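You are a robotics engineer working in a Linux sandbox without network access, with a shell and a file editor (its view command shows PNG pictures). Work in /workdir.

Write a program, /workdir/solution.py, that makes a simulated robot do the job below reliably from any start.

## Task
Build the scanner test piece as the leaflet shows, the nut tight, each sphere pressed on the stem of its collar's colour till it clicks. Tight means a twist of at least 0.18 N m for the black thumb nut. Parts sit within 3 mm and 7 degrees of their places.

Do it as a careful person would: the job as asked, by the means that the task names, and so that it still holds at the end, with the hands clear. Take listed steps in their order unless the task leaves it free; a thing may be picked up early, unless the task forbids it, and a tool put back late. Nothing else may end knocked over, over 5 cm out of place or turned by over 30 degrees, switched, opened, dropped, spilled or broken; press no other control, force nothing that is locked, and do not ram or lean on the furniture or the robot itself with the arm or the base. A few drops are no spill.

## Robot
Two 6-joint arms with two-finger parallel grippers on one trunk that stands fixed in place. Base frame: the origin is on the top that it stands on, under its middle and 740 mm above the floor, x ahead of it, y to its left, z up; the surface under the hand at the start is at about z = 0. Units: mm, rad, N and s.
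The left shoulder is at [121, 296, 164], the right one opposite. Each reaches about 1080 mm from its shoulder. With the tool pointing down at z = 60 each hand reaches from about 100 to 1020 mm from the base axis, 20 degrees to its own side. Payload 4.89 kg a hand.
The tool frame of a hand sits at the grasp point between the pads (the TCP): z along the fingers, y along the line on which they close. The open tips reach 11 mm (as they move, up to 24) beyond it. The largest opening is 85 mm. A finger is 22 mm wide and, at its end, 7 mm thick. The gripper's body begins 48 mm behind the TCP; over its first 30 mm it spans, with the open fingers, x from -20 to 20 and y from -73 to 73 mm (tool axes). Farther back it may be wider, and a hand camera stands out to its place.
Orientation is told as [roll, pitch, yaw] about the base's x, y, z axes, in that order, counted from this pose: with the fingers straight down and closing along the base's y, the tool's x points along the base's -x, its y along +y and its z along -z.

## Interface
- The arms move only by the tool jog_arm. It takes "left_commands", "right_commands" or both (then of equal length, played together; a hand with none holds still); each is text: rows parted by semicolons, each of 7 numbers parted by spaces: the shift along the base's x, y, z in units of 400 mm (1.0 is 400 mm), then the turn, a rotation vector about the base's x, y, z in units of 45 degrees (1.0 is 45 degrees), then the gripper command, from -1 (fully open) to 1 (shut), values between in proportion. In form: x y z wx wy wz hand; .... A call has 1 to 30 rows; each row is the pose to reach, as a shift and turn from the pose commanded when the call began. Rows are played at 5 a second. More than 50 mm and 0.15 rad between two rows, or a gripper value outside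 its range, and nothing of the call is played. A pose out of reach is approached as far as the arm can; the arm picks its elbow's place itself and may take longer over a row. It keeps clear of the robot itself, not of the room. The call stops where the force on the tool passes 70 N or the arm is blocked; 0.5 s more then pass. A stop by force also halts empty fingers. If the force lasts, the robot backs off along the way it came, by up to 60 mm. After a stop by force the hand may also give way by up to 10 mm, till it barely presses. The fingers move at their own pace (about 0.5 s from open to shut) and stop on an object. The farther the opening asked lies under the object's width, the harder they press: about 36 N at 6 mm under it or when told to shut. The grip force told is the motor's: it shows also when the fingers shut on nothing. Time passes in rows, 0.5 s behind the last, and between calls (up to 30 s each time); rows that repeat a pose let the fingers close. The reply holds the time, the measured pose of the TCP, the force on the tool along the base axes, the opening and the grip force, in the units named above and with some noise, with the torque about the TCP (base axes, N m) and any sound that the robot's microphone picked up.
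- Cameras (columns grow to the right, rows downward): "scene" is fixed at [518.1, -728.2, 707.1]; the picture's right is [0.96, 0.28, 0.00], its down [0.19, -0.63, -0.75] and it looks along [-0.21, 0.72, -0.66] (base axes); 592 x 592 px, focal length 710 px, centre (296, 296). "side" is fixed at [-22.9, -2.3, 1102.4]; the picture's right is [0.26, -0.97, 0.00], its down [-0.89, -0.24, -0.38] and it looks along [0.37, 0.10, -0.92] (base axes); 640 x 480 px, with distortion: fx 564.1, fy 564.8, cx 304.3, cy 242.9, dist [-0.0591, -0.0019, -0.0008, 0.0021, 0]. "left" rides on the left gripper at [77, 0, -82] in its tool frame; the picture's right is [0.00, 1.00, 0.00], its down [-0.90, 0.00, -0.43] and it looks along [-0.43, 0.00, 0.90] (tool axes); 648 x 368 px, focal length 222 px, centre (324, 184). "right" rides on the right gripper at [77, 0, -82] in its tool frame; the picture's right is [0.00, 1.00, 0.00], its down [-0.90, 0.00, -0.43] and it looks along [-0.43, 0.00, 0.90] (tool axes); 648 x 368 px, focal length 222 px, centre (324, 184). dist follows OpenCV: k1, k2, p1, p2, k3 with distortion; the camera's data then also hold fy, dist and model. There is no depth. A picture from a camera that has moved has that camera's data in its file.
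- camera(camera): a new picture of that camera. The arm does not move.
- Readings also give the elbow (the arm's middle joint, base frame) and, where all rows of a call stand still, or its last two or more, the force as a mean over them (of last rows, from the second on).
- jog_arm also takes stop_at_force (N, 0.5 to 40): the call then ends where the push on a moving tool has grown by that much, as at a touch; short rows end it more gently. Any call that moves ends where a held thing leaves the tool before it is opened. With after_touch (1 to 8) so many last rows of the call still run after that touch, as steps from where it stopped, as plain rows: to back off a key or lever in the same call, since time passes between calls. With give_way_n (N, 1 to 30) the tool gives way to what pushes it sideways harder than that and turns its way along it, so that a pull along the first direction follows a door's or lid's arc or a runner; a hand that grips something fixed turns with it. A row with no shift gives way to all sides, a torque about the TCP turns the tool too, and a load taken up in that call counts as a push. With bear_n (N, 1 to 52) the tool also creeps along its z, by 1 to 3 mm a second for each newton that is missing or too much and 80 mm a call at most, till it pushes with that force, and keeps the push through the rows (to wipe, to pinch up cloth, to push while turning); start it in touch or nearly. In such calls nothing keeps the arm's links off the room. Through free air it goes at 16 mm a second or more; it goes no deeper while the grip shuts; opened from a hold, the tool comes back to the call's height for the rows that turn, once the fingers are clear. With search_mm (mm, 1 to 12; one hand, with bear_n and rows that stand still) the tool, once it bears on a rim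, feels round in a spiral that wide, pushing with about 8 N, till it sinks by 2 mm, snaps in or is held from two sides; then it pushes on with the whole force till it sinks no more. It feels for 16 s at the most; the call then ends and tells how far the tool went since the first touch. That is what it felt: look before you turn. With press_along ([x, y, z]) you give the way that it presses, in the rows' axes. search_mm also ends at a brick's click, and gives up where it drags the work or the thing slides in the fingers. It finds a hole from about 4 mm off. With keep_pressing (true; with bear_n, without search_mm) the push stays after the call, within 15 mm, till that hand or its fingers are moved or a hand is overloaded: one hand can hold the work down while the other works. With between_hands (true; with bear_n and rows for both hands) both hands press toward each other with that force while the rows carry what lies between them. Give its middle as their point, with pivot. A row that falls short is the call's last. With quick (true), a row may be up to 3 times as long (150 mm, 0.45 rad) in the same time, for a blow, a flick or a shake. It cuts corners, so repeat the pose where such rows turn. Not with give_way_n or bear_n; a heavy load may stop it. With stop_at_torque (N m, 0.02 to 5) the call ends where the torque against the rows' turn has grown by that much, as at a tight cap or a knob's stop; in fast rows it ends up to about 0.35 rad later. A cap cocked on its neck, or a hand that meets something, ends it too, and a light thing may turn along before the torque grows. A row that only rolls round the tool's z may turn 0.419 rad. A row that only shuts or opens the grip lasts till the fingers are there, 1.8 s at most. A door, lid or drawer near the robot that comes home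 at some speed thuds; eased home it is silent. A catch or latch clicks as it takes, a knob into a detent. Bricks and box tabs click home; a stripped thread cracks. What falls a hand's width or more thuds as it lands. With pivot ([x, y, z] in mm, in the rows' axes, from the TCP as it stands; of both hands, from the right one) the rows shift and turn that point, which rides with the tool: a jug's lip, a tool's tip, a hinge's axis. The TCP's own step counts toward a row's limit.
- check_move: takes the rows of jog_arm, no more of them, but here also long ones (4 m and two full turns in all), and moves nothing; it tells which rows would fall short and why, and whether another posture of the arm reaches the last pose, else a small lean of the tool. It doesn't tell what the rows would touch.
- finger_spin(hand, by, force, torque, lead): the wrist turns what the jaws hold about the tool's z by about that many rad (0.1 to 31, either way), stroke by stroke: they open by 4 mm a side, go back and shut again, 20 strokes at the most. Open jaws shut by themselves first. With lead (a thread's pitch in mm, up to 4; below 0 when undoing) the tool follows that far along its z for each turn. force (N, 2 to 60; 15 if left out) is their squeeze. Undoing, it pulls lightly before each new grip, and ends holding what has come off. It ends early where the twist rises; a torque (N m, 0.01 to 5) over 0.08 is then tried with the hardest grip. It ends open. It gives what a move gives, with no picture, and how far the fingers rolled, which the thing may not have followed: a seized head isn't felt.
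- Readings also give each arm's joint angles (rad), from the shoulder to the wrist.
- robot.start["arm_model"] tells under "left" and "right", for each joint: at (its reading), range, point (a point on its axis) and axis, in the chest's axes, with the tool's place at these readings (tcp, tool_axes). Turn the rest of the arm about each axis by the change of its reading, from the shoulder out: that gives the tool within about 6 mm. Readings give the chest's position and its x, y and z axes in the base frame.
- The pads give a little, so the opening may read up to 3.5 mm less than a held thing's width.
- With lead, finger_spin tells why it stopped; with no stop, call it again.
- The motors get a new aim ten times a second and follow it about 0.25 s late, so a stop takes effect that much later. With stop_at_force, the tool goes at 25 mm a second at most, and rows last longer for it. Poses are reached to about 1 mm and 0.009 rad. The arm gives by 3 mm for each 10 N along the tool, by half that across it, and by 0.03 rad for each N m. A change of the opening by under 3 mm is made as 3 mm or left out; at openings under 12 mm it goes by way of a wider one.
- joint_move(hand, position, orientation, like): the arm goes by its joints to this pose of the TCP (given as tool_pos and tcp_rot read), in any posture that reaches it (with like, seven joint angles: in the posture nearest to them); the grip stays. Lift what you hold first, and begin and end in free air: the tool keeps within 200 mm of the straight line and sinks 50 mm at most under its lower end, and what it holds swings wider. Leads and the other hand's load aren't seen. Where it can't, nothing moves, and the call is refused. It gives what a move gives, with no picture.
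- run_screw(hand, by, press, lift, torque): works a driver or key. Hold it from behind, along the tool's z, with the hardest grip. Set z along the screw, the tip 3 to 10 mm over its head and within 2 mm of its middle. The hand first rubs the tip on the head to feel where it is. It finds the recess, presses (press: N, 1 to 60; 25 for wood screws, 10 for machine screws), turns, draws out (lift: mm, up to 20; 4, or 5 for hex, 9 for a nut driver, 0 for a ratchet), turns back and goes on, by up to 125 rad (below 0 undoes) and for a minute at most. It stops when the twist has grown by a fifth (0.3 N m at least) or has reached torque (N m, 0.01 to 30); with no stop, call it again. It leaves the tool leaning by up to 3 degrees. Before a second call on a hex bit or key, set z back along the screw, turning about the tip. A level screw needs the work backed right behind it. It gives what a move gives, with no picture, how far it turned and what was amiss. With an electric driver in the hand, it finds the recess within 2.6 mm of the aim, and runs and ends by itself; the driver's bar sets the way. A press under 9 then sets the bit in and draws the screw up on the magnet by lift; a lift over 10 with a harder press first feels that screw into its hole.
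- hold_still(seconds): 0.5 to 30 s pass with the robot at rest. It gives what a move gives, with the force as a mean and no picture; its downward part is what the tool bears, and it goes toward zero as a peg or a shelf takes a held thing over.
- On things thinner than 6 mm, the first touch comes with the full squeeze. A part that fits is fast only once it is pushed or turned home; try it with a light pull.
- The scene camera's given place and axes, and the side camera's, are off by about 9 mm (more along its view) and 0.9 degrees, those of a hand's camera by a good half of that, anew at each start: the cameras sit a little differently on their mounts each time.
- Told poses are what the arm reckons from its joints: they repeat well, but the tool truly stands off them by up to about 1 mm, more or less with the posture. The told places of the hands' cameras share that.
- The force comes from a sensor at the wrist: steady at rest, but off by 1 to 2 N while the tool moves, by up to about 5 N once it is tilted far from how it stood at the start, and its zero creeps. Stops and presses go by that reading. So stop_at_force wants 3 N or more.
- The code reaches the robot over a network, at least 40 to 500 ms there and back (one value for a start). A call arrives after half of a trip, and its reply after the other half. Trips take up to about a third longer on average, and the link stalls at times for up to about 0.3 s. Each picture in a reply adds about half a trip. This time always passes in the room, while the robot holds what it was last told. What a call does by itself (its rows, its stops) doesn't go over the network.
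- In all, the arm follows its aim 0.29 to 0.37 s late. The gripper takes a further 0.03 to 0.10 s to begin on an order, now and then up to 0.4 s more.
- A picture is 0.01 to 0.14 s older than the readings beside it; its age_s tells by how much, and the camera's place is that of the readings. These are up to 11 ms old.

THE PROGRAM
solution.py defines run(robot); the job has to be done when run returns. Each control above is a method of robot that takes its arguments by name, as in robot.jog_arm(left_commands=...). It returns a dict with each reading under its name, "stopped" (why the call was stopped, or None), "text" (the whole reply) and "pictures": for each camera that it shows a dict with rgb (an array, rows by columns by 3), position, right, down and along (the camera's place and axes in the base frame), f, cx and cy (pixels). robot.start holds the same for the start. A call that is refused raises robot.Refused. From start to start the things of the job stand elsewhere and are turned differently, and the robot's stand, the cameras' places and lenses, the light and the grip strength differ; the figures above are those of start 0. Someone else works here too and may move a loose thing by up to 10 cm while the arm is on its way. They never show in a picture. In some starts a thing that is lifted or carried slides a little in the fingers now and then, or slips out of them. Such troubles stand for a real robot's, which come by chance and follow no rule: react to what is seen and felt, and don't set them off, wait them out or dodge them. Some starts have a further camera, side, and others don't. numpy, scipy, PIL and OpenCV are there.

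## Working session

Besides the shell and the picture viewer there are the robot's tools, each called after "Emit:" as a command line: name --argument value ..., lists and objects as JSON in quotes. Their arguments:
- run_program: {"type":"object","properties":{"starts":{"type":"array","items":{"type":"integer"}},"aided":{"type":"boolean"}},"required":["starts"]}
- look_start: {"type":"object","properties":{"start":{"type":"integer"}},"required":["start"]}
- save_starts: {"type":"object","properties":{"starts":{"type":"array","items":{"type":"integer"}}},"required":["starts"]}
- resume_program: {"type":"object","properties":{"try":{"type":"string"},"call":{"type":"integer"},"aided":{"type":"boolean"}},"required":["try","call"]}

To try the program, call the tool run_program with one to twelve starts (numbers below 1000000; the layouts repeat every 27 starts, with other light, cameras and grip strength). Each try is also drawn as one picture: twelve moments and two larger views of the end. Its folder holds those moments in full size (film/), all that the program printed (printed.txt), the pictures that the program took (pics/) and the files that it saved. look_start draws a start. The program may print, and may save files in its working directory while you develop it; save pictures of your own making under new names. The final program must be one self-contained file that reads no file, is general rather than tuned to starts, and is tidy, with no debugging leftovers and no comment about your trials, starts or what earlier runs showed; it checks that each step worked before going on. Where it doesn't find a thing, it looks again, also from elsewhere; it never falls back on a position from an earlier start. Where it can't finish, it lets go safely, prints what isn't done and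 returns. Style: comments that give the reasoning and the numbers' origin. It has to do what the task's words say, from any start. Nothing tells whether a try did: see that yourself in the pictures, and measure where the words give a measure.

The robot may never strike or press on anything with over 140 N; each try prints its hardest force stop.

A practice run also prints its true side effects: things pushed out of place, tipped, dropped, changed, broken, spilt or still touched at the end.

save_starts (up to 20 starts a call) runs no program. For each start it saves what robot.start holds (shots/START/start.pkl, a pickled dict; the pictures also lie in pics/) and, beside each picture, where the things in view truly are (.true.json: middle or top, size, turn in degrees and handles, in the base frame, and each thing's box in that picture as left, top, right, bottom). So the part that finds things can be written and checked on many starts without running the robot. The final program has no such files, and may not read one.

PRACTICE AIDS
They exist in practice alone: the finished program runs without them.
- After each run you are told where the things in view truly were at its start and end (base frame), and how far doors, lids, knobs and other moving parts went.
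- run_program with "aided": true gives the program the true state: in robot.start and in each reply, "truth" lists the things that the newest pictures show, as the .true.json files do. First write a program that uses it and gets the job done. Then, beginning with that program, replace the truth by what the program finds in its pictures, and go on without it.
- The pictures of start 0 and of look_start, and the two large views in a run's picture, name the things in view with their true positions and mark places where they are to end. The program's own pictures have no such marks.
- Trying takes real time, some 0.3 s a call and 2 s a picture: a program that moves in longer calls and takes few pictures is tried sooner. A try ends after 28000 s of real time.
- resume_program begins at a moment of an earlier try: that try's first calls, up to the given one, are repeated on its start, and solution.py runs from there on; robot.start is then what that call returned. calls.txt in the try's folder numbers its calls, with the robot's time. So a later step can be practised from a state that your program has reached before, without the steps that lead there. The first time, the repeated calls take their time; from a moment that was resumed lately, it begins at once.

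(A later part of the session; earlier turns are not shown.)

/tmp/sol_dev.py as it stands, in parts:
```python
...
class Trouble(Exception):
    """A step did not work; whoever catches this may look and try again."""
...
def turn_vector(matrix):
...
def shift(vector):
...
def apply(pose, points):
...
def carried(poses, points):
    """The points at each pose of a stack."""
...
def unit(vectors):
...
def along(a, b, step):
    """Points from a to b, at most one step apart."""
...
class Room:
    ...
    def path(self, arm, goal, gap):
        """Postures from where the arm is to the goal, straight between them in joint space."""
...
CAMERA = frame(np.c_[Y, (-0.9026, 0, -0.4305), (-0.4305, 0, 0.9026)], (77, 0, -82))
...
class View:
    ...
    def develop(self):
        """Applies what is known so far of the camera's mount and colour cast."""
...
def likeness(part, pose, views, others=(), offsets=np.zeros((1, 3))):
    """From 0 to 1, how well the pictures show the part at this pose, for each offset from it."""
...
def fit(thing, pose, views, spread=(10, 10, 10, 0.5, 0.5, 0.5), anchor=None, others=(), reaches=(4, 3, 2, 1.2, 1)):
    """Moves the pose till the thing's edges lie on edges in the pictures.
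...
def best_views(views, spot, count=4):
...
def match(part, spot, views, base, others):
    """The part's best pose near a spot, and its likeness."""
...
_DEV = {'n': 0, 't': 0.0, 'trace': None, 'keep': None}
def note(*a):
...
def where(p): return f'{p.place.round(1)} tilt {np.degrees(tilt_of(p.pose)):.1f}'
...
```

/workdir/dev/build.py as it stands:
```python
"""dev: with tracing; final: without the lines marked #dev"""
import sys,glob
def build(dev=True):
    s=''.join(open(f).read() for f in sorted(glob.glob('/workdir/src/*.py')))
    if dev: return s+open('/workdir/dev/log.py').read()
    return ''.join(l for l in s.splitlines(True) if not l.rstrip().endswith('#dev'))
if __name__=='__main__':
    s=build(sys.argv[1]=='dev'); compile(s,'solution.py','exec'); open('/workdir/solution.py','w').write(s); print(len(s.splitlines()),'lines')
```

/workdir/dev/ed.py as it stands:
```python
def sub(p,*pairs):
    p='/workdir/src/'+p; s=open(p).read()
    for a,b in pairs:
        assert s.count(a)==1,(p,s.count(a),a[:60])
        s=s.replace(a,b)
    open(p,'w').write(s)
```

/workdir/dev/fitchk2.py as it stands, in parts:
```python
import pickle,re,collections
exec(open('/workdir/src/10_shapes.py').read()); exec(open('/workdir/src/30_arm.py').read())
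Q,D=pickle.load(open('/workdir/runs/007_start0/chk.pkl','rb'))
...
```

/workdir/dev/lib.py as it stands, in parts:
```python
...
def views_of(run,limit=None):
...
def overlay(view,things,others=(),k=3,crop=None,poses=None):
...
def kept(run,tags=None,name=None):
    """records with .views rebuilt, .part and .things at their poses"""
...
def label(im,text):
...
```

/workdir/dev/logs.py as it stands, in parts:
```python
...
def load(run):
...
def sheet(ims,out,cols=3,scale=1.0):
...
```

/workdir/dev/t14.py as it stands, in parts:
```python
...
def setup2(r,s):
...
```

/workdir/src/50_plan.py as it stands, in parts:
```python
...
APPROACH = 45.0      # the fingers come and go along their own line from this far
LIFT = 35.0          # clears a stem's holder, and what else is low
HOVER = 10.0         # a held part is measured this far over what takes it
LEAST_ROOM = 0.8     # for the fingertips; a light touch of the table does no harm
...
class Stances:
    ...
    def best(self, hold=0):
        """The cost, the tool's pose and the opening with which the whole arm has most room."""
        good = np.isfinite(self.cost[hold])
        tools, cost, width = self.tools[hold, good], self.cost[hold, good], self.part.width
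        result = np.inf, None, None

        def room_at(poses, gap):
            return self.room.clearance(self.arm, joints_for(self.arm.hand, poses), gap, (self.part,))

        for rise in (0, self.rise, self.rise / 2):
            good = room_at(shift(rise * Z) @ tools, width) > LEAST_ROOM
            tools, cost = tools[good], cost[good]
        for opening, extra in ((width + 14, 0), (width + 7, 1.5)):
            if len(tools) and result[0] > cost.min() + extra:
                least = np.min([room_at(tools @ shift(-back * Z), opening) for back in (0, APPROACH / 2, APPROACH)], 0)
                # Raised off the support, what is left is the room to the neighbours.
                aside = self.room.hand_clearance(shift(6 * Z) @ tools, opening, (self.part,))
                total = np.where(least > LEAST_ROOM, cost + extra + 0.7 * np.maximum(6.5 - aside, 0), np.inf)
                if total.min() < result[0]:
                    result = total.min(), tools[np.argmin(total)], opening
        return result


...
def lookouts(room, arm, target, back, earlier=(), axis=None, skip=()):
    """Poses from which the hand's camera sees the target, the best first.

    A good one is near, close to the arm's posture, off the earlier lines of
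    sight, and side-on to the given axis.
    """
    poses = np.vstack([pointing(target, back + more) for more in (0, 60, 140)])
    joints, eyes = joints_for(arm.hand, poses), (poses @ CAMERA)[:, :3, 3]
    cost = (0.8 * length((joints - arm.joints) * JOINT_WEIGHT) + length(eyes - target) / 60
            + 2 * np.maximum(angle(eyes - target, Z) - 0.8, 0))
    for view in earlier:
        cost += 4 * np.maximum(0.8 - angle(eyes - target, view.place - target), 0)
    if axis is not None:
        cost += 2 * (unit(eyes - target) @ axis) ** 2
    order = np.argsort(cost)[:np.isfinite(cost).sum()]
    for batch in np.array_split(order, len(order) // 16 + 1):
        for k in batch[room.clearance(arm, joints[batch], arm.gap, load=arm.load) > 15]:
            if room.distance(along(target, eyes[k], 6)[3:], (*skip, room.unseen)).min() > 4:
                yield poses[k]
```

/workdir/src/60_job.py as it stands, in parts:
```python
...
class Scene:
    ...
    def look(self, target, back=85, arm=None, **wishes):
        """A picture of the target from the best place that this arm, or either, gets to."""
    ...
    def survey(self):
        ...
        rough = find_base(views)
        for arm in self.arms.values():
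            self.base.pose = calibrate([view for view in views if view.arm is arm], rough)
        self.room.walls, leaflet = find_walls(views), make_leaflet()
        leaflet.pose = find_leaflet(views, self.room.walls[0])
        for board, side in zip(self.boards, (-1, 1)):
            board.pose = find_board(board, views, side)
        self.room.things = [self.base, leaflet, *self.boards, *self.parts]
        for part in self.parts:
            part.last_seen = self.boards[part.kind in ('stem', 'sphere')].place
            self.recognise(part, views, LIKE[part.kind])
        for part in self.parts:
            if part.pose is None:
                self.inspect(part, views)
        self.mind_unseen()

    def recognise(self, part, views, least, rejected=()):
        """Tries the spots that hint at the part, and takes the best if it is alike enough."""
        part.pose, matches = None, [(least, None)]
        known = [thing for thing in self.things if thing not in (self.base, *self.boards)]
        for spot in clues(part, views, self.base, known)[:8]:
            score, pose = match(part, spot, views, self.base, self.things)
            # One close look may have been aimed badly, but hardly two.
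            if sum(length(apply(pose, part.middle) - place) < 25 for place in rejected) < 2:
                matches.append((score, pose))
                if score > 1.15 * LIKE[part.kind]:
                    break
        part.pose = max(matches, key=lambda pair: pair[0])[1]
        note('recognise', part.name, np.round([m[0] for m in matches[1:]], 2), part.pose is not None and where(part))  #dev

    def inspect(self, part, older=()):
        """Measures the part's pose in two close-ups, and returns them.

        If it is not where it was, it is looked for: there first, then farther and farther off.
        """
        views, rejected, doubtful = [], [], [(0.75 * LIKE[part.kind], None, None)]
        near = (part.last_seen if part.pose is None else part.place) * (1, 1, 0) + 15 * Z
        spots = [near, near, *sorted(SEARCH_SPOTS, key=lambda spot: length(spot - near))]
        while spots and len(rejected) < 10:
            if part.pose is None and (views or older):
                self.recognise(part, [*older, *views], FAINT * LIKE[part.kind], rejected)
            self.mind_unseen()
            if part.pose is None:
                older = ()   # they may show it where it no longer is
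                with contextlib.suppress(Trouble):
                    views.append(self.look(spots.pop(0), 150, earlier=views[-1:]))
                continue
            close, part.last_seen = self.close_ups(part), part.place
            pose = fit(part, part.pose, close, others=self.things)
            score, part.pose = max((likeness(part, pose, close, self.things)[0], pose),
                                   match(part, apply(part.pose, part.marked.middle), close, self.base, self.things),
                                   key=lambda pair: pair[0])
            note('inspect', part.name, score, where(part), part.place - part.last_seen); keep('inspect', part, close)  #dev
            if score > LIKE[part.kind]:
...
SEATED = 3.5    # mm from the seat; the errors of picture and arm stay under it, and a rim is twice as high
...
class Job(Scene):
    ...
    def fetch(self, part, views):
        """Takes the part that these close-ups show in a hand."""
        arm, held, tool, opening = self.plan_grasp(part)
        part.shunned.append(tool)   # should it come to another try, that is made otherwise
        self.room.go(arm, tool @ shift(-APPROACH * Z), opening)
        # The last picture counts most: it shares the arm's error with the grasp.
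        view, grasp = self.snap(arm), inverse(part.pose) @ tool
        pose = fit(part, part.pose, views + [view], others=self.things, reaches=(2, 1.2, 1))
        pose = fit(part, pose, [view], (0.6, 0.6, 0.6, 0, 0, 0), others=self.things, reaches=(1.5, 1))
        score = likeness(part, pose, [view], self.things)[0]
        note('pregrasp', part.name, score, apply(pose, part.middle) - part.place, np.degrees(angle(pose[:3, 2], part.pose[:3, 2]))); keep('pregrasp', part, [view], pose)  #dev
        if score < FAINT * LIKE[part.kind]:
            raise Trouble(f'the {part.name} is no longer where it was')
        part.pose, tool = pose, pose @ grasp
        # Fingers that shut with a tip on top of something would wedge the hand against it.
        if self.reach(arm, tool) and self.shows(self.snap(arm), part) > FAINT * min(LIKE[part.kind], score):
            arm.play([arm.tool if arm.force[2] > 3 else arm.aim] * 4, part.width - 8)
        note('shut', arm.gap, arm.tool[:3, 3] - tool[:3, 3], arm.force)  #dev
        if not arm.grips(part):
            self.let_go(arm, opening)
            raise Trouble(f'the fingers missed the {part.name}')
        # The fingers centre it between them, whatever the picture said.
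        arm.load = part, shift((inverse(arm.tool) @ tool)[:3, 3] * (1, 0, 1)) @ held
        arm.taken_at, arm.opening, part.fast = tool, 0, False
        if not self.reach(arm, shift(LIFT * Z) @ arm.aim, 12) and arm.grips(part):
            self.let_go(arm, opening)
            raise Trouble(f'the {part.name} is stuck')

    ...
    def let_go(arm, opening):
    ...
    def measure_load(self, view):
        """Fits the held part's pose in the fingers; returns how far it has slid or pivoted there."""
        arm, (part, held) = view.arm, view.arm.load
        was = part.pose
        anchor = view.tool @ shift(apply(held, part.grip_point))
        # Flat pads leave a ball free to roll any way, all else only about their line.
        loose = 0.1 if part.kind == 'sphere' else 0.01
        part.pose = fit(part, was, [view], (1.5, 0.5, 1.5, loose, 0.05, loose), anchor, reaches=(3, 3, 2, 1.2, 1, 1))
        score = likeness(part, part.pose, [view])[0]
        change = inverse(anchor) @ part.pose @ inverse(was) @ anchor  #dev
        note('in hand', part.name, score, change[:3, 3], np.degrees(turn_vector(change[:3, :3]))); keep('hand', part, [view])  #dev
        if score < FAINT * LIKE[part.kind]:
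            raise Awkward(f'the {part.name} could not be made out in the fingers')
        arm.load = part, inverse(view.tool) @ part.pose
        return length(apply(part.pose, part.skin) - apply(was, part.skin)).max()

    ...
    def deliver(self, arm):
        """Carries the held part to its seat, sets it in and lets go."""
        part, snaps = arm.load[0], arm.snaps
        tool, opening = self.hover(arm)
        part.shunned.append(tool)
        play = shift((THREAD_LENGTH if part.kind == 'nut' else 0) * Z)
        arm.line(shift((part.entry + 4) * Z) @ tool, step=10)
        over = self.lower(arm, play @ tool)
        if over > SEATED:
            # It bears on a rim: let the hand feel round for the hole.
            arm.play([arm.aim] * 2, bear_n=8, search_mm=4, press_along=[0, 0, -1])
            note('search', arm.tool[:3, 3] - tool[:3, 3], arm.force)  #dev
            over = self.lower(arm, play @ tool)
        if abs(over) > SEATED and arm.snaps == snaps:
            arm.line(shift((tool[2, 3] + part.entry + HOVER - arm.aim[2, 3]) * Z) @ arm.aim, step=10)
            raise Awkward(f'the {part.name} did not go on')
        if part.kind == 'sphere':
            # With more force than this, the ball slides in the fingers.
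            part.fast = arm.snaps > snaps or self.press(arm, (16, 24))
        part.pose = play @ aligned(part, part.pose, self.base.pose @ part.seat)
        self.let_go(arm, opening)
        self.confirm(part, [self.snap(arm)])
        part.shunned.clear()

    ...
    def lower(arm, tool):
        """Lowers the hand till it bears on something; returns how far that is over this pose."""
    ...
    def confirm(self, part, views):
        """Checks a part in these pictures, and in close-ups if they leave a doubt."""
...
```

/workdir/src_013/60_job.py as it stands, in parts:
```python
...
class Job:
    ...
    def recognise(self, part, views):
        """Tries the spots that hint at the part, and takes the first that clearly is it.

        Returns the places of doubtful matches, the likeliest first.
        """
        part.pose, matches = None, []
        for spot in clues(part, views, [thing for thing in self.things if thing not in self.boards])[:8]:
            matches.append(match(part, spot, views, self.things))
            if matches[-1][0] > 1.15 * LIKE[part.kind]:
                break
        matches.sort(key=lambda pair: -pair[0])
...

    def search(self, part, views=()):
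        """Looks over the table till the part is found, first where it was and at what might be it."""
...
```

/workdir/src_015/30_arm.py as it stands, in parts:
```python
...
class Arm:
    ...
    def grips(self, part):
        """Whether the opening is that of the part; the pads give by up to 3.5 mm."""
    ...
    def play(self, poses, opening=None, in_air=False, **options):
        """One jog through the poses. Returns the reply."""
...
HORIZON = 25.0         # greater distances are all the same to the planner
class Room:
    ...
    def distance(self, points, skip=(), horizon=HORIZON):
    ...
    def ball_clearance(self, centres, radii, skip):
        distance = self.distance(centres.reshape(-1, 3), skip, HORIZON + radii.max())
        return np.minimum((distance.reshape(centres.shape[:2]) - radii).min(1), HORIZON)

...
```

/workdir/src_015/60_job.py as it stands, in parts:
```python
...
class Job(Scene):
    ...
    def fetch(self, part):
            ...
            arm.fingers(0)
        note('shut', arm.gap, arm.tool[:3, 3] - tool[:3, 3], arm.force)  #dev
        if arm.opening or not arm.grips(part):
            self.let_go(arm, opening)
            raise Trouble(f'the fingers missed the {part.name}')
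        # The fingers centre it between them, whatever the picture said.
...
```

View /workdir/v/a.png

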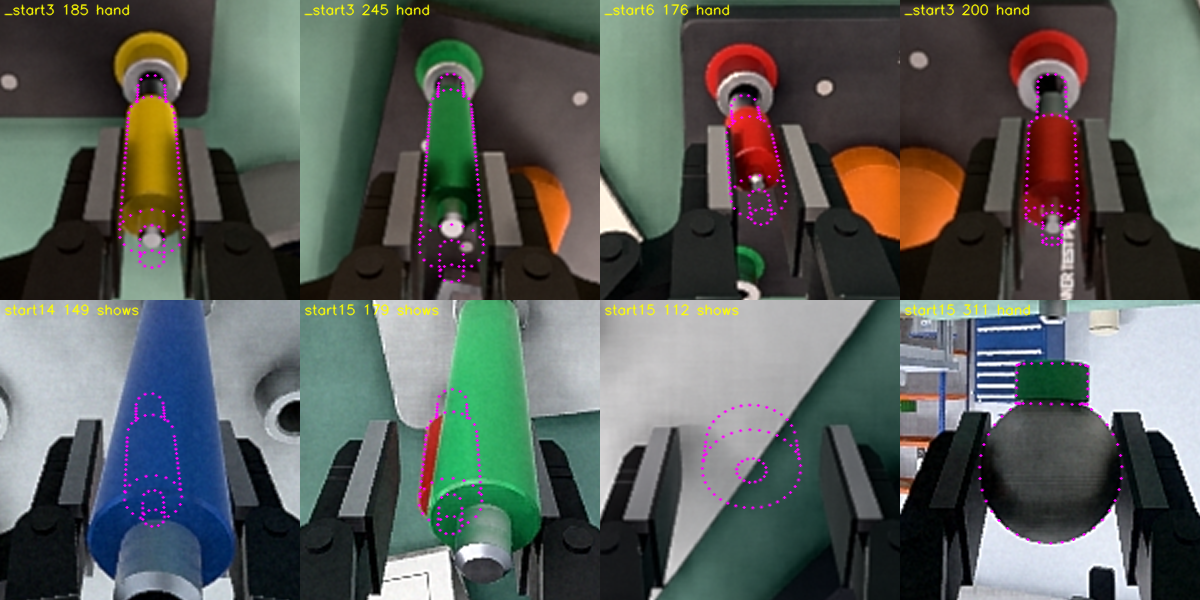

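```bash
cd /workdir && cat > /tmp/a.py <<'E'
import sys; sys.path.insert(0,'/workdir/dev')
from lib import *
for run,a,b in (('017_start3',181,184),('017_start3',242,244),('017_start6',172,175),('017_start3',289,291)):
    L=load(run); print(run)
    for name,kw,o in L[a:b+1]:
        print('  ',name,{k:v for k,v in kw.items() if 'commands' not in k},o['time_s'],o['left_tool_pos'],o['left_finger_gap'],o['left_grip_force'],o['left_contact_force'],o['left_wrist_torque'],o['stopped'],[l for l in o['text'].splitlines() if not l.startswith(('left_','right_','time','chest'))])
E
python3 /tmp/a.py | cut -c1-260
```

```text
017_start3
   jog_arm {} 501.1 [350.5, 371.9, 69.1] 14.8 23.3 [-0.1, 0.2, 0.0] [-0.03, -0.02, 0.02] None ["left joints allow a turn about the tool's z of: [0.524, -5.411]"]
   jog_arm {'stop_at_force': 12} 503.2 [350.1, 371.4, 104.0] 14.8 28.7 [0.0, 0.2, -0.8] [-0.03, 0.02, -0.01] None ["left joints allow a turn about the tool's z of: [0.524, -5.411]"]
   jog_arm {} 508.5 [136.5, 17.9, 133.7] 14.8 28.9 [0.0, 0.1, -0.5] [-0.01, 0.01, 0.01] None ["left joints allow a turn about the tool's z of: [0.524, -5.585]"]
   jog_arm {} 509.7 [133.9, 21.8, 111.7] 14.8 28.7 [-0.4, 0.5, -0.3] [-0.05, -0.04, 0.01] None ["left joints allow a turn about the tool's z of: [0.524, -5.585]"]
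017_start3
   jog_arm {} 629.7 [349.9, 209.4, 87.8] 14.4 24.1 [-0.2, 0.4, 0.2] [-0.03, -0.01, 0.01] None ["left joints allow a turn about the tool's z of: [0.349, -5.585]"]
   jog_arm {'stop_at_force': 12} 631.9 [349.5, 209.4, 122.6] 14.4 28.7 [0.1, 0.2, -1.1] [-0.02, 0.04, -0.01] None ["left joints allow a turn about the tool's z of: [0.349, -5.585]"]
   jog_arm {} 634.5 [368.8, 35.5, 130.5] 14.4 28.5 [0.5, 0.2, -0.2] [-0.03, -0.01, 0.0] None ["left joints allow a turn about the tool's z of: [0.349, -5.76]"]
017_start6
   jog_arm {} 476.1 [433.9, 389.8, 55.4] 14.8 23.7 [-0.6, 0.2, -1.2] [-0.02, -0.09, 0.01] None ["left joints allow a turn about the tool's z of: [3.491, -2.443]"]
   jog_arm {'stop_at_force': 12} 478.2 [433.2, 389.8, 90.3] 14.8 35.6 [-0.1, -0.2, -1.8] [0.04, 0.0, -0.01] None ["left joints allow a turn about the tool's z of: [3.491, -2.443]"]
   jog_arm {} 483.7 [357.5, -5.6, 233.2] 14.8 36.1 [-2.5, 1.4, 0.1] [-0.12, -0.26, 0.1] None ["left joints allow a turn about the tool's z of: [3.491, -2.443]"]
   jog_arm {} 485.7 [243.8, 32.5, 99.6] 14.8 35.9 [-0.3, 0.4, 6.4] [-0.04, -0.12, 0.01] None ["left joints allow a turn about the tool's z of: [3.491, -2.618]"]
017_start3
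   jog_arm {} 719.0 [349.5, 316.9, 105.4] 14.4 23.8 [-0.1, 0.1, 0.0] [-0.01, 0.03, 0.01] None ["left joints allow a turn about the tool's z of: [0.524, -5.411]"]
   jog_arm {'stop_at_force': 12} 721.2 [349.1, 316.8, 140.2] 14.4 23.7 [-0.1, 0.4, -1.3] [-0.06, 0.01, -0.01] None ["left joints allow a turn about the tool's z of: [0.524, -5.411]"]
   jog_arm {} 724.2 [177.8, 122.5, 148.2] 14.4 23.5 [0.1, 0.1, -0.1] [0.01, 0.03, 0.01] None ["left joints allow a turn about the tool's z of: [0.524, -5.585]"]
```

```bash
cd /workdir && cat > /tmp/a.py <<'E'
import sys,re; sys.path.insert(0,'/workdir/dev')
from logs import *
for run in ['017_start3','017_start6','017_start4','017_start9','017_start12','015_start3','015_start7']:
    L=load(run); out=[]
    for l in open(f'/workdir/runs/{run}/trace.txt'):
        if ' shut ' in l:
            n=int(l.split()[0]); h='left' if 'left_commands' in L[n][1] else 'right'
            out.append('%s%.0f:'%(h[0],L[n][2][h+'_finger_gap'])+'/'.join('%.0f'%L[n+k][2][h+'_grip_force'] for k in range(3) if h+'_grip_force' in L[n+k][2]))
    print(run,' '.join(out))
E
python3 /tmp/a.py | cut -c1-330
```

```text
017_start3 r56:28/29/28 r44:29/28/28 r32:28/28/28 r27:23/29/28 r40:28/28/28 l15:23/24/24 l15:23/29/29 r15:23/22/23 l14:24/29/28 r14:24/24/23 l14:24/24/24 l25:23/28/28 l30:22/28/29 l35:22/29/28 l40:23/28/28
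017_start6 r56:35/35/35 r44:36/35/35 r32:35/35/35 r27:36/35/36 r40:34/35/36 l15:24/36/36 r14:24/24/24 l15:24/25/25 l15:23/24/23 l15:23/23/23 l25:35/35/35 l30:35/34/36 l35:35/36/36 l40:35/34/34
017_start4 r56:33/32/32 r44:33/32/32 r32:32/32/32 r28:32/32/32 r40:32/32/32 l15:24/24/24 l15:21/21/20 l15:20/20/21 l15:20/20/20 l25:32/32/32 l29:32/32/32 l35:29/29/28 l40:29/29/29
017_start9 r56:38/37/37 r44:37/37/37 r32:37/37/37 r27:37/37/37 r40:37/37/37 l15:29/29/29 l15:24/24/24 l14:23/23/23 l14:25/24/25 l25:37/37/37 l30:36/36/36 l35:36/36/36 l40:37/37/37
017_start12 r56:38/37/37 r44:37/37/37 r32:37/37/37 r28:37/37/36 r38:37/37/37 l14:38/38/38 l14:25/26/25 l15:26/25/26 l15:24/23/24 l25:36/37/36 l30:37/36/37 l35:36/37/37 l40:37/37/37
015_start3 r0:24/24/0 r56:29/28/28 r44:29/28/23 r44:29/28/28 r32:29/28/29 r27:28/29/29 r40:29/28/29 l15:29/29/29 l15:30/29/29 l14:29/29/29 l14:29/29/29 l25:29/29/28 r25:29/29/29 r25:29/29/29
015_start7 r56:39/39/38 r44:38/39/39 r32:38/39/39 r28:39/38/36 r40:39/38/38 l15:39/38/39 l14:38/39/39 l14:38/39/39 l14:39/39/39 l25:39/39/38 l30:39/39/39 l35:38/38/38 l40:39/39/39
```

```bash
cd /workdir && for s in 9 10 15 26; do grep "blue sphere" runs/017_start$s/trace.txt | head -7 | cut -c1-120; done; cat > /tmp/a.py <<'E'
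import sys; sys.path.insert(0,'/workdir/dev')
from lib import *
ims=[]
for s in (9,10,15):
    run=f'017_start{s}'; r=kept(run,['inspect'],'blue sphere')[0]
    arms,V=views_of(run,16)
    d={v.arm.hand:v.arm for q in kept(run,['inspect']) for v in q.views}
    for v in V: v.arm.mount,v.arm.cast=d[v.arm.hand].mount,d[v.arm.hand].cast; v.develop()
    p=r.part; B=best_views(V,p.place)
    sc,pose=match(p,apply(p.pose,p.marked.middle),V,r.base,r.things)
    print(s,where(p),'survey likeness at true',likeness(p,p.pose,B,r.things),'match',sc,apply(pose,p.middle))
    ims+=[label(overlay(v,[p],r.things,k=3,crop=100),f'{s}') for v in B]+[overlay(v,[p],r.things,k=2,crop=100) for v in r.views]
sheet(ims,'/workdir/v/a.png',cols=6,scale=1)
E
python3 /tmp/a.py
```

```text
38 63s recognise blue sphere [0.15] False
38 63s recognise blue sphere [0.15] False
41 97s recognise blue sphere [] False
43 101s recognise blue sphere [] False
45 106s recognise blue sphere [0.32] [279.4 271.1  32.6] tilt 1.0
49 112s inspect blue sphere 0.36 [278.9 271.   32.4] tilt 0.8 [-0.49 -0.1  -0.2 ]
302 739s inspect blue sphere 0.4 [279.2 270.7  32.7] tilt 0.7 [ 0.22 -0.35  0.33]
38 59s recognise blue sphere [0.1] False
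38 59s recognise blue sphere [0.1] False
41 93s recognise blue sphere [] False
43 98s recognise blue sphere [] False
45 103s recognise blue sphere [] False
47 106s recognise blue sphere [0.18] [250.6 263.6  32.7] tilt 0.9
51 114s inspect blue sphere 0.38 [250.4 263.5  32.6] tilt 0.4 [-0.2  -0.11 -0.17]
38 69s recognise blue sphere [0.11] False
38 69s recognise blue sphere [0.11] False
41 104s recognise blue sphere [] False
43 109s recognise blue sphere [] False
45 113s recognise blue sphere [0.49] [302.5 206.1  32.7] tilt 1.8
49 120s inspect blue sphere 0.6 [302.1 206.2  32.4] tilt 1.1 [-0.41  0.12 -0.3 ]
323 809s inspect blue sphere 0.58 [302.5 205.3  32.6] tilt 1.9 [ 0.48 -0.92  0.19]
38 60s recognise blue sphere [0.23] False
38 60s recognise blue sphere [0.23] [315.3 208.4  32.2] tilt 37.2
43 100s inspect blue sphere 0.44 [313.8 206.8  32.4] tilt 1.1 [-1.51 -1.58  0.21]
341 812s inspect blue sphere 0.54 [313.8 206.5  32.5] tilt 0.8 [-0.03 -0.25  0.04]
341 812s hold blue sphere left True 2.37 pitch 30 across 0.0 depth 14.0 open 54 lean 31
344 817s pregrasp blue sphere 0.58 [-0.01  0.15  0.23] 0.45
346 820s shows blue sphere 0.59 [ 0.13 -0.04 -0.46]
9 [278.9 271.   32.4] tilt 0.8 survey likeness at true [0.12] match 0.21900310959500163 [279.12 271.    32.4 ]
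10 [250.4 263.5  32.6] tilt 0.4 survey likeness at true [0.08] match 0.09527860431349958 [250.36 263.27  32.68]
15 [302.1 206.2  32.4] tilt 1.1 survey likeness at true [0.28] match 0.2716733255353129 [302.27 206.32  31.96]
```

View /workdir/v/a.png

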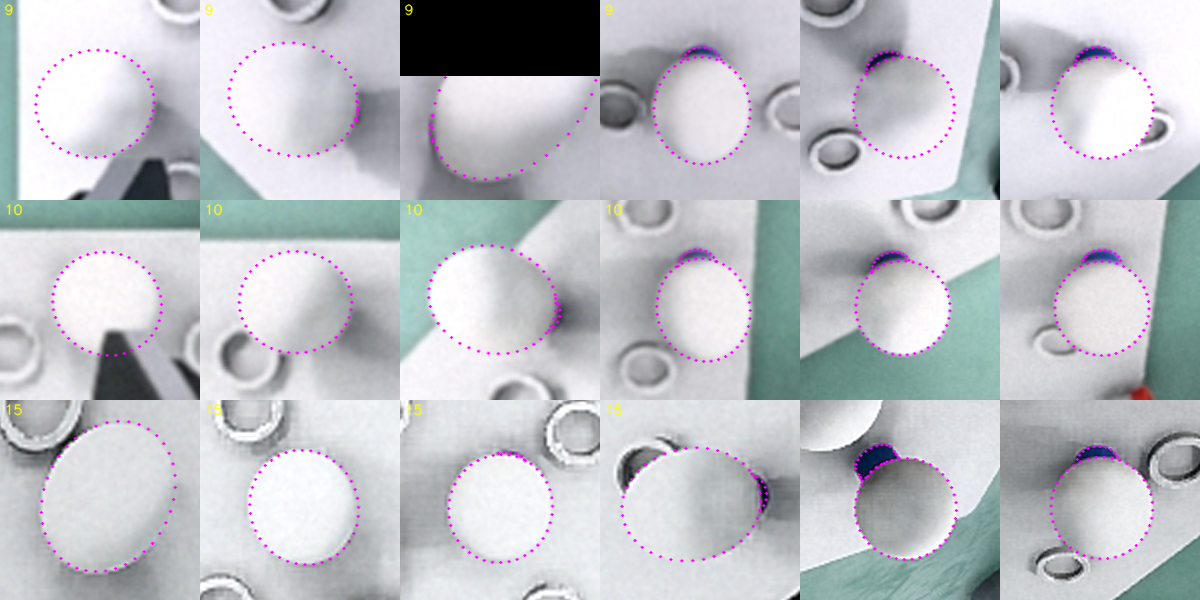

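```bash
cd /workdir && python3 - <<'E'
import sys; sys.path.insert(0,'dev')
from ed import sub
sub('50_plan.py',
("HOVER = 10.0         # a held part is measured this far over what takes it","HOVER = 16.0         # a held part is measured this far over what takes it, as it may have slid"),
("        cost += 2 * (unit(eyes - target) @ axis) ** 2","        cost += 4 * (unit(eyes - target) @ axis) ** 2"),
("""        for opening, extra in ((width + 14, 0), (width + 7, 1.5)):""","""        # The camera should see the part, both from there and from where the hand comes in.
        sight = np.vstack([along(15 * Z, CAMERA[:3, 3] - back * Z, 6)[4:] for back in (0, APPROACH)])
        cost = cost + 0.2 * np.maximum(8 - self.room.ball_clearance(carried(tools, sight), 0 * sight[:, 0], (self.part,)), 0)
        for opening, extra in ((width + 14, 0), (width + 7, 1.5)):"""))
sub('30_arm.py',("""        return np.minimum((distance.reshape(centres.shape[:2]) - radii).min(1), HORIZON)""","""        return (distance.reshape(centres.shape[:2]) - radii).min(1, initial=HORIZON)"""))
sub('60_job.py',
("""        part.pose, matches = None, [(least, None)]
""","""        part.pose, matches = None, []
"""),
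("""        part.pose = max(matches, key=lambda pair: pair[0])[1]
        note('recognise', part.name, np.round([m[0] for m in matches[1:]], 2), part.pose is not None and where(part))  #dev
""","""        if matches:
            score, pose = max(matches, key=lambda pair: pair[0])
            part.last_seen, part.pose = apply(pose, part.middle), pose if score > least else None
        note('recognise', part.name, np.round([m[0] for m in matches], 2), part.pose is not None and where(part))  #dev
"""),
("""                    views.append(self.look(spots.pop(0), 150, earlier=views[-1:]))""","""                    # A sphere that stands on its collar shows its colour only from the side.
                    axis = Z if part.kind == 'sphere' and len(spots) % 2 else None
                    views.append(self.look(spots.pop(0), 150, earlier=views[-1:], axis=axis))"""),
("spots = [near, near, *sorted(","spots = [near, near, near, *sorted("),
("""            arm.play([arm.tool if arm.force[2] > 3 else arm.aim] * 4, part.width - 8)""","""            arm.play([arm.tool if arm.force[2] > 3 else arm.aim] * 4, 0)"""),
("""        if not arm.grips(part):
            self.let_go(arm, opening)
            raise Trouble(f'the fingers missed""","""        if arm.opening or not arm.grips(part):
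            self.let_go(arm, opening)
            raise Trouble(f'the fingers missed"""),
("arm.taken_at, arm.opening, part.fast = tool, 0, False","arm.taken_at, part.fast = tool, False"),
("""        part.pose = fit(part, was, [view], (1.5, 0.5, 1.5, loose, 0.05, loose), anchor, reaches=(3, 3, 2, 1.2, 1, 1))
        score = likeness(part, part.pose, [view])[0]
""","""        # It slides down between the pads: as they stand now, as they stood when they took it, or in between.
        downs = -unit(along(view.tool[2, :3], arm.taken_at[2, :3], 0.35) * (1, 0, 1)) @ view.tool[:3, :3].T
        slides = (downs[:, None] * np.arange(3, 22, 1.5)[:, None]).reshape(-1, 3)
        slide = shift(slides[np.argmax(likeness(part, was, [view], offsets=slides))])
        poses = [fit(part, move @ was, [view], (1, 0.5, 1, loose, 0.05, loose), move @ anchor, reaches=(3, 2, 1.2, 1, 1))
                 for move in (np.eye(4), slide)]
        scores = [likeness(part, pose, [view])[0] for pose in poses]
        score, part.pose = max(scores), poses[int(scores[1] > 1.1 * scores[0])]
"""),
("note('in hand', part.name, score, change[:3, 3], np.degrees(turn_vector(change[:3, :3])))","note('in hand', part.name, score, change[:3, 3], np.degrees(turn_vector(change[:3, :3])), np.array(scores))"),
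("""        for part in self.parts:
            self.confirm(part, views)
""","""        for part in self.parts:
            if part.kind != 'plate':   # the nut holds the plates, and hides much of them
                self.confirm(part, views)
"""))
E
cat > /tmp/a.py <<'E'
import sys,io; sys.path.insert(0,'/workdir/dev')
from t14 import *
import collections
st=collections.defaultdict(list)
for run in sys.argv[1:]:
    R=kept(run,['hand','shows','pregrasp']); job=setup2(R[0],0); taken=None
    for r in R:
        v=r.views[0]
        if r.tag!='hand': taken=v.tool; continue
        v.arm.load=(r.part,r.load); v.arm.taken_at=taken; r.part.pose=v.tool@r.load; f=io.StringIO(); S._DEV['trace']=f
        try: d=job.measure_load(v)
        except Trouble as t: d=99
        import re; sc=np.array(re.findall(r'\[([-\d. e]+)\]',f.getvalue())[-1].split(),float); st[r.part.kind].append(sc[1]/sc[0])
        if d>2.5 or sc[1]>1.04*sc[0]: print(run,r.n,'%.1f'%d,f.getvalue().strip()[12:])
for k,v in st.items(): print(k,len(v),np.percentile(v,[10,50,90,100]))
E
python3 /tmp/a.py $(ls runs | grep -E "^01[57]_") 2>&1 | cut -c1-150
```

```text
015_start24 239 0.5  red sphere 0.55 [0.05 0.02 0.43] [-0.15  0.15  0.24] [0.5  0.55]
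015_start26 139 2.7  cone 0.62 [-0.89 -0.09  2.35] [ 0.08 -0.41  0.  ] [0.56 0.62]
015_start5 129 1.3  cone 0.61 [-0.19  0.49  0.62] [ 0.1 -1.5  0. ] [0.58 0.61]
015_start7 134 1.8  cone 0.6 [-0.69 -0.15  1.12] [ 0.08 -1.22  0.  ] [0.56 0.6 ]
015_start7 155 0.3  red stem 0.37 [-0.1   0.11 -0.09] [0.   0.38 0.  ] [0.34 0.37]
015_start7 227 3.2  red sphere 0.42 [-1.59 -0.11  2.59] [-0.65  0.27  2.28] [0.38 0.42]
015_start7 266 0.6  green sphere 0.48 [ 0.13 -0.16  0.41] [-0.23 -0.47  0.14] [0.45 0.48]
017_start10 179 0.8  red stem 0.36 [ 0.42 -0.05  0.44] [-0.02 -0.75 -0.  ] [0.34 0.36]
017_start10 255 7.6  red sphere 0.57 [-4.07  0.07  6.19] [-1.11  0.45  0.6 ] [0.52 0.57]
017_start10 301 1.1  green sphere 0.44 [0.   0.17 0.11] [ 1.3  -0.19 -2.31] [0.4  0.44]
017_start11 153 0.4  red stem 0.34 [0.06 0.01 0.19] [ 0.02 -0.69  0.  ] [0.32 0.34]
017_start11 228 0.6  red sphere 0.51 [0.06 0.   0.34] [ 0.71  0.48 -0.67] [0.49 0.51]
017_start12 87 0.5  small step plate 0.48 [ 0.17 -0.16  0.13] [-0.05 -1.25  0.06] [0.46 0.48]
017_start14 200 0.3  green stem 0.43 [0.17 0.17 0.01] [-0.05 -0.07 -0.  ] [0.41 0.43]
017_start15 160 3.8  cone 0.66 [-1.83 -0.1   3.06] [-0.01 -0.56 -0.  ] [0.59 0.66]
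017_start15 311 2.5  green sphere 0.48 [-0.88  0.08 -2.18] [-0.3  -0.09  0.52] [0.48 0.38]
017_start17 235 0.6  red sphere 0.42 [-0.24  0.17  0.19] [ 0.23  0.68 -0.75] [0.4  0.42]
017_start26 276 6.0  red sphere 0.64 [-3.56  0.06  4.8 ] [-0.52  0.22  0.29] [0.5  0.64]
017_start26 306 0.3  yellow sphere 0.6 [-0.01 -0.09  0.16] [-0.33 -0.12  0.58] [0.57 0.6 ]
017_start3 185 4.3  yellow stem 0.38 [0.5  0.23 0.02] [-0.19  4.2   0.01] [0.34 0.38]
017_start3 245 15.1  green stem 0.51 [ 0.13  0.15 15.03] [ 0.02  0.41 -0.  ] [0.21 0.51]
017_start3 247 11.0  green stem 0.42 [ 1.39  0.18 10.81] [-0.02  0.52  0.  ] [0.22 0.42]
017_start6 176 10.2  red stem 0.33 [-0.51  0.01 10.09] [-0.05  0.5   0.  ] [0.07 0.33]
017_start6 217 2.7  yellow stem 0.34 [-0.4   0.22  2.6 ] [-0.15 -0.05 -0.  ] [0.29 0.34]
017_start9 242 1.3  red sphere 0.61 [-0.26  0.08  0.73] [ 0.33  2.2  -0.44] [0.57 0.61]
017_start9 290 0.7  green sphere 0.48 [-0.19 -0.03  0.56] [ 0.12 -0.25 -0.12] [0.46 0.48]
plate 63 [0.4  0.91 1.01 1.04]
nut 21 [0.3  0.4  0.93 1.  ]
cone 21 [0.51 0.96 1.07 1.12]
stem 86 [0.82 0.93 1.04 4.71]
sphere 72 [0.93 1.   1.05 1.28]
```

```bash
cd /workdir && sed -i 's/poses\[int(scores\[1\] > 1.1 \* scores\[0\])\]/poses[int(scores[1] > 1.4 * scores[0])]/' src/60_job.py && python3 - <<'E'
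import re,glob,numpy as np,collections
st=collections.defaultdict(list)
for f in sorted(glob.glob('/workdir/runs/017*/trace.txt')):
    part=None;last=None
    for l in open(f):
        m=re.search(r'in hand (\D+) ([\d.]+) \[([^\]]+)\]',l)
        if m: part=m[1]; hand=l
        if ' lower ' in l: last=np.array(re.search(r'\[([^\]]+)\]',l)[1].split(),float)
        if ' set ' in l and last is not None:
            st[part.split()[-1]].append(last)
            if abs(last[2]-(1.5 if 'sphere' in part else 0.3))>1.5 or np.hypot(*last[:2])>1.3: print(f.split('/')[-2],last,hand.strip()[:100])
            last=None
for k,v in st.items(): v=np.array(v); print(k,len(v),'over',np.percentile(v[:,2],[0,10,50,90,100]).round(1),'side',np.percentile(np.hypot(v[:,0],v[:,1]),[50,90,100]).round(1))
E
grep -h -E "push|shoved|TROUBLE the|aside|inspect red stem|hold red stem.* pitch" runs/017_start12/trace.txt | cut -c1-130;  grep -h -E "red sphere" runs/017_start26/trace.txt | grep -v inf | cut -c1-130
```

```text
017_start12 [-0.31  0.63 -1.21] 105 213s in hand thumb nut 0.42 [-0.25 -0.07  0.33] [ 0.02  0.5  -0.  ]
017_start12 [ 0.73  0.01 -1.59] 134 416s in hand cone 0.66 [-0.37 -0.07 -0.38] [ 0.09  0.07 -0.  ]
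017_start15 [-0.63  0.16  2.27] 160 485s in hand cone 0.62 [-1.18 -0.1   1.81] [-0.03 -2.18 -0.  ]
017_start15 [ 0.01 -0.42  1.88] 249 659s in hand blue stem 0.52 [-0.38  0.04 -0.61] [-0.12  0.08  0.  ]
017_start16 [-0.48 -0.51 -1.49] 141 408s in hand cone 0.53 [-0.51  0.24  0.98] [ 0.06  0.64 -0.  ]
017_start3 [0.43 0.2  3.18] 268 682s in hand green stem 0.37 [ 0.25 -0.09 -0.25] [-0.05  0.91  0.  ]
plate 36 over [-0.2  0.2  0.5  1.   1.6] side [0.3 0.5 0.6]
nut 12 over [-1.2 -1.  -0.7  0.1  0.2] side [0.4 0.7 0.8]
cone 12 over [-1.6 -1.5 -0.8  0.1  2.3] side [0.6 0.9 0.9]
stem 48 over [-0.5 -0.   0.5  1.5  3.2] side [0.3 0.7 0.8]
sphere 48 over [0.8 1.3 1.6 2.1 2.5] side [0.6 1.  1.3]
145 436s inspect red stem 0.72 [317.8 108.    7.6] tilt 89.1 [ 0.6   0.21 -0.  ]
149 450s push red stem left 0.64 [-73.   0.   0.] [[  0.     0.    -1.  ]
153 464s shoved red stem [-68.58   0.18   0.01] [-0.6 -0.5 -0.8]
156 468s TROUBLE the red stem had to be pushed into the open
160 474s inspect red stem 0.67 [262.7  99.6   7.1] tilt 90.5 [ 9.55 -8.63 -0.54]
164 489s push red stem left 0.79 [-41.53 -11.13   0.  ] [[ -0.26  -0.26  -0.93]
168 500s shoved red stem [-38.22 -10.93   0.15] [-0.5  0.7 -0.6]
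171 505s TROUBLE the red stem had to be pushed into the open
175 511s inspect red stem 0.67 [233.2  88.2   7.6] tilt 91.1 [ 4.8  -1.52  0.46]
175 511s hold red stem left True 10.19 pitch -45 across 7.0 depth 3.5 open 29 lean 46
38 60s recognise red sphere [0.73] [457.8  98.6  12.1] tilt 78.2
251 631s inspect red sphere 0.71 [457.8  98.9  12.3] tilt 78.8 [0.05 0.36 0.19]
255 646s push red sphere left 0.63 [-45.9  26.5   0. ] [[  0.     0.    -1.  ]
259 658s shoved red sphere [-42.28  24.28   0.32] [-0.5  0.1  0.7]
262 662s TROUBLE the red sphere had to be pushed into the open
266 667s inspect red sphere 0.73 [437.  141.   12.4] tilt 80.1 [17.97 19.78  0.14]
266 667s hold red sphere left True 4.09 pitch 30 across -5.0 depth 6.5 open 39 lean 50
269 674s pregrasp red sphere 0.67 [ 0.19  0.03 -0.1 ] 2.14
271 676s shows red sphere 0.59 [0.05 0.12 0.02]
276 689s in hand red sphere 0.5 [-0.63  0.01 -0.03] [-0.8  -0.54  0.49]
284 703s set red sphere 1 0.5 [-0.53  0.15  0.18] 1.03
293 719s set red sphere 1 0.49 [-0.72  0.48  0.69] 2.44
```

```bash
cd /workdir && python3 - <<'E'
import sys; sys.path.insert(0,'dev')
from ed import sub
sub('60_job.py',
("""        over = self.lower(arm, play @ tool)
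        if over > SEATED:
""","""        # A stem or the cone that is half way in drops the rest, so an unseen slide does no harm.
        over, leeway = self.lower(arm, play @ tool), part.entry / 2 if part.kind in ('stem', 'cone') else SEATED
        if over > leeway:
"""),
("if abs(over) > SEATED and arm.snaps == snaps:","if not -SEATED < over <= leeway and arm.snaps == snaps:"),
("""        scores = [likeness(part, pose, [view])[0] for pose in poses]
""","""        # Along the line of sight, a wrong place may look up to a third better than the true one.
        scores = [likeness(part, pose, [view])[0] for pose in poses]
"""))
E
python3 dev/build.py dev
```

```text
1951 lines
```

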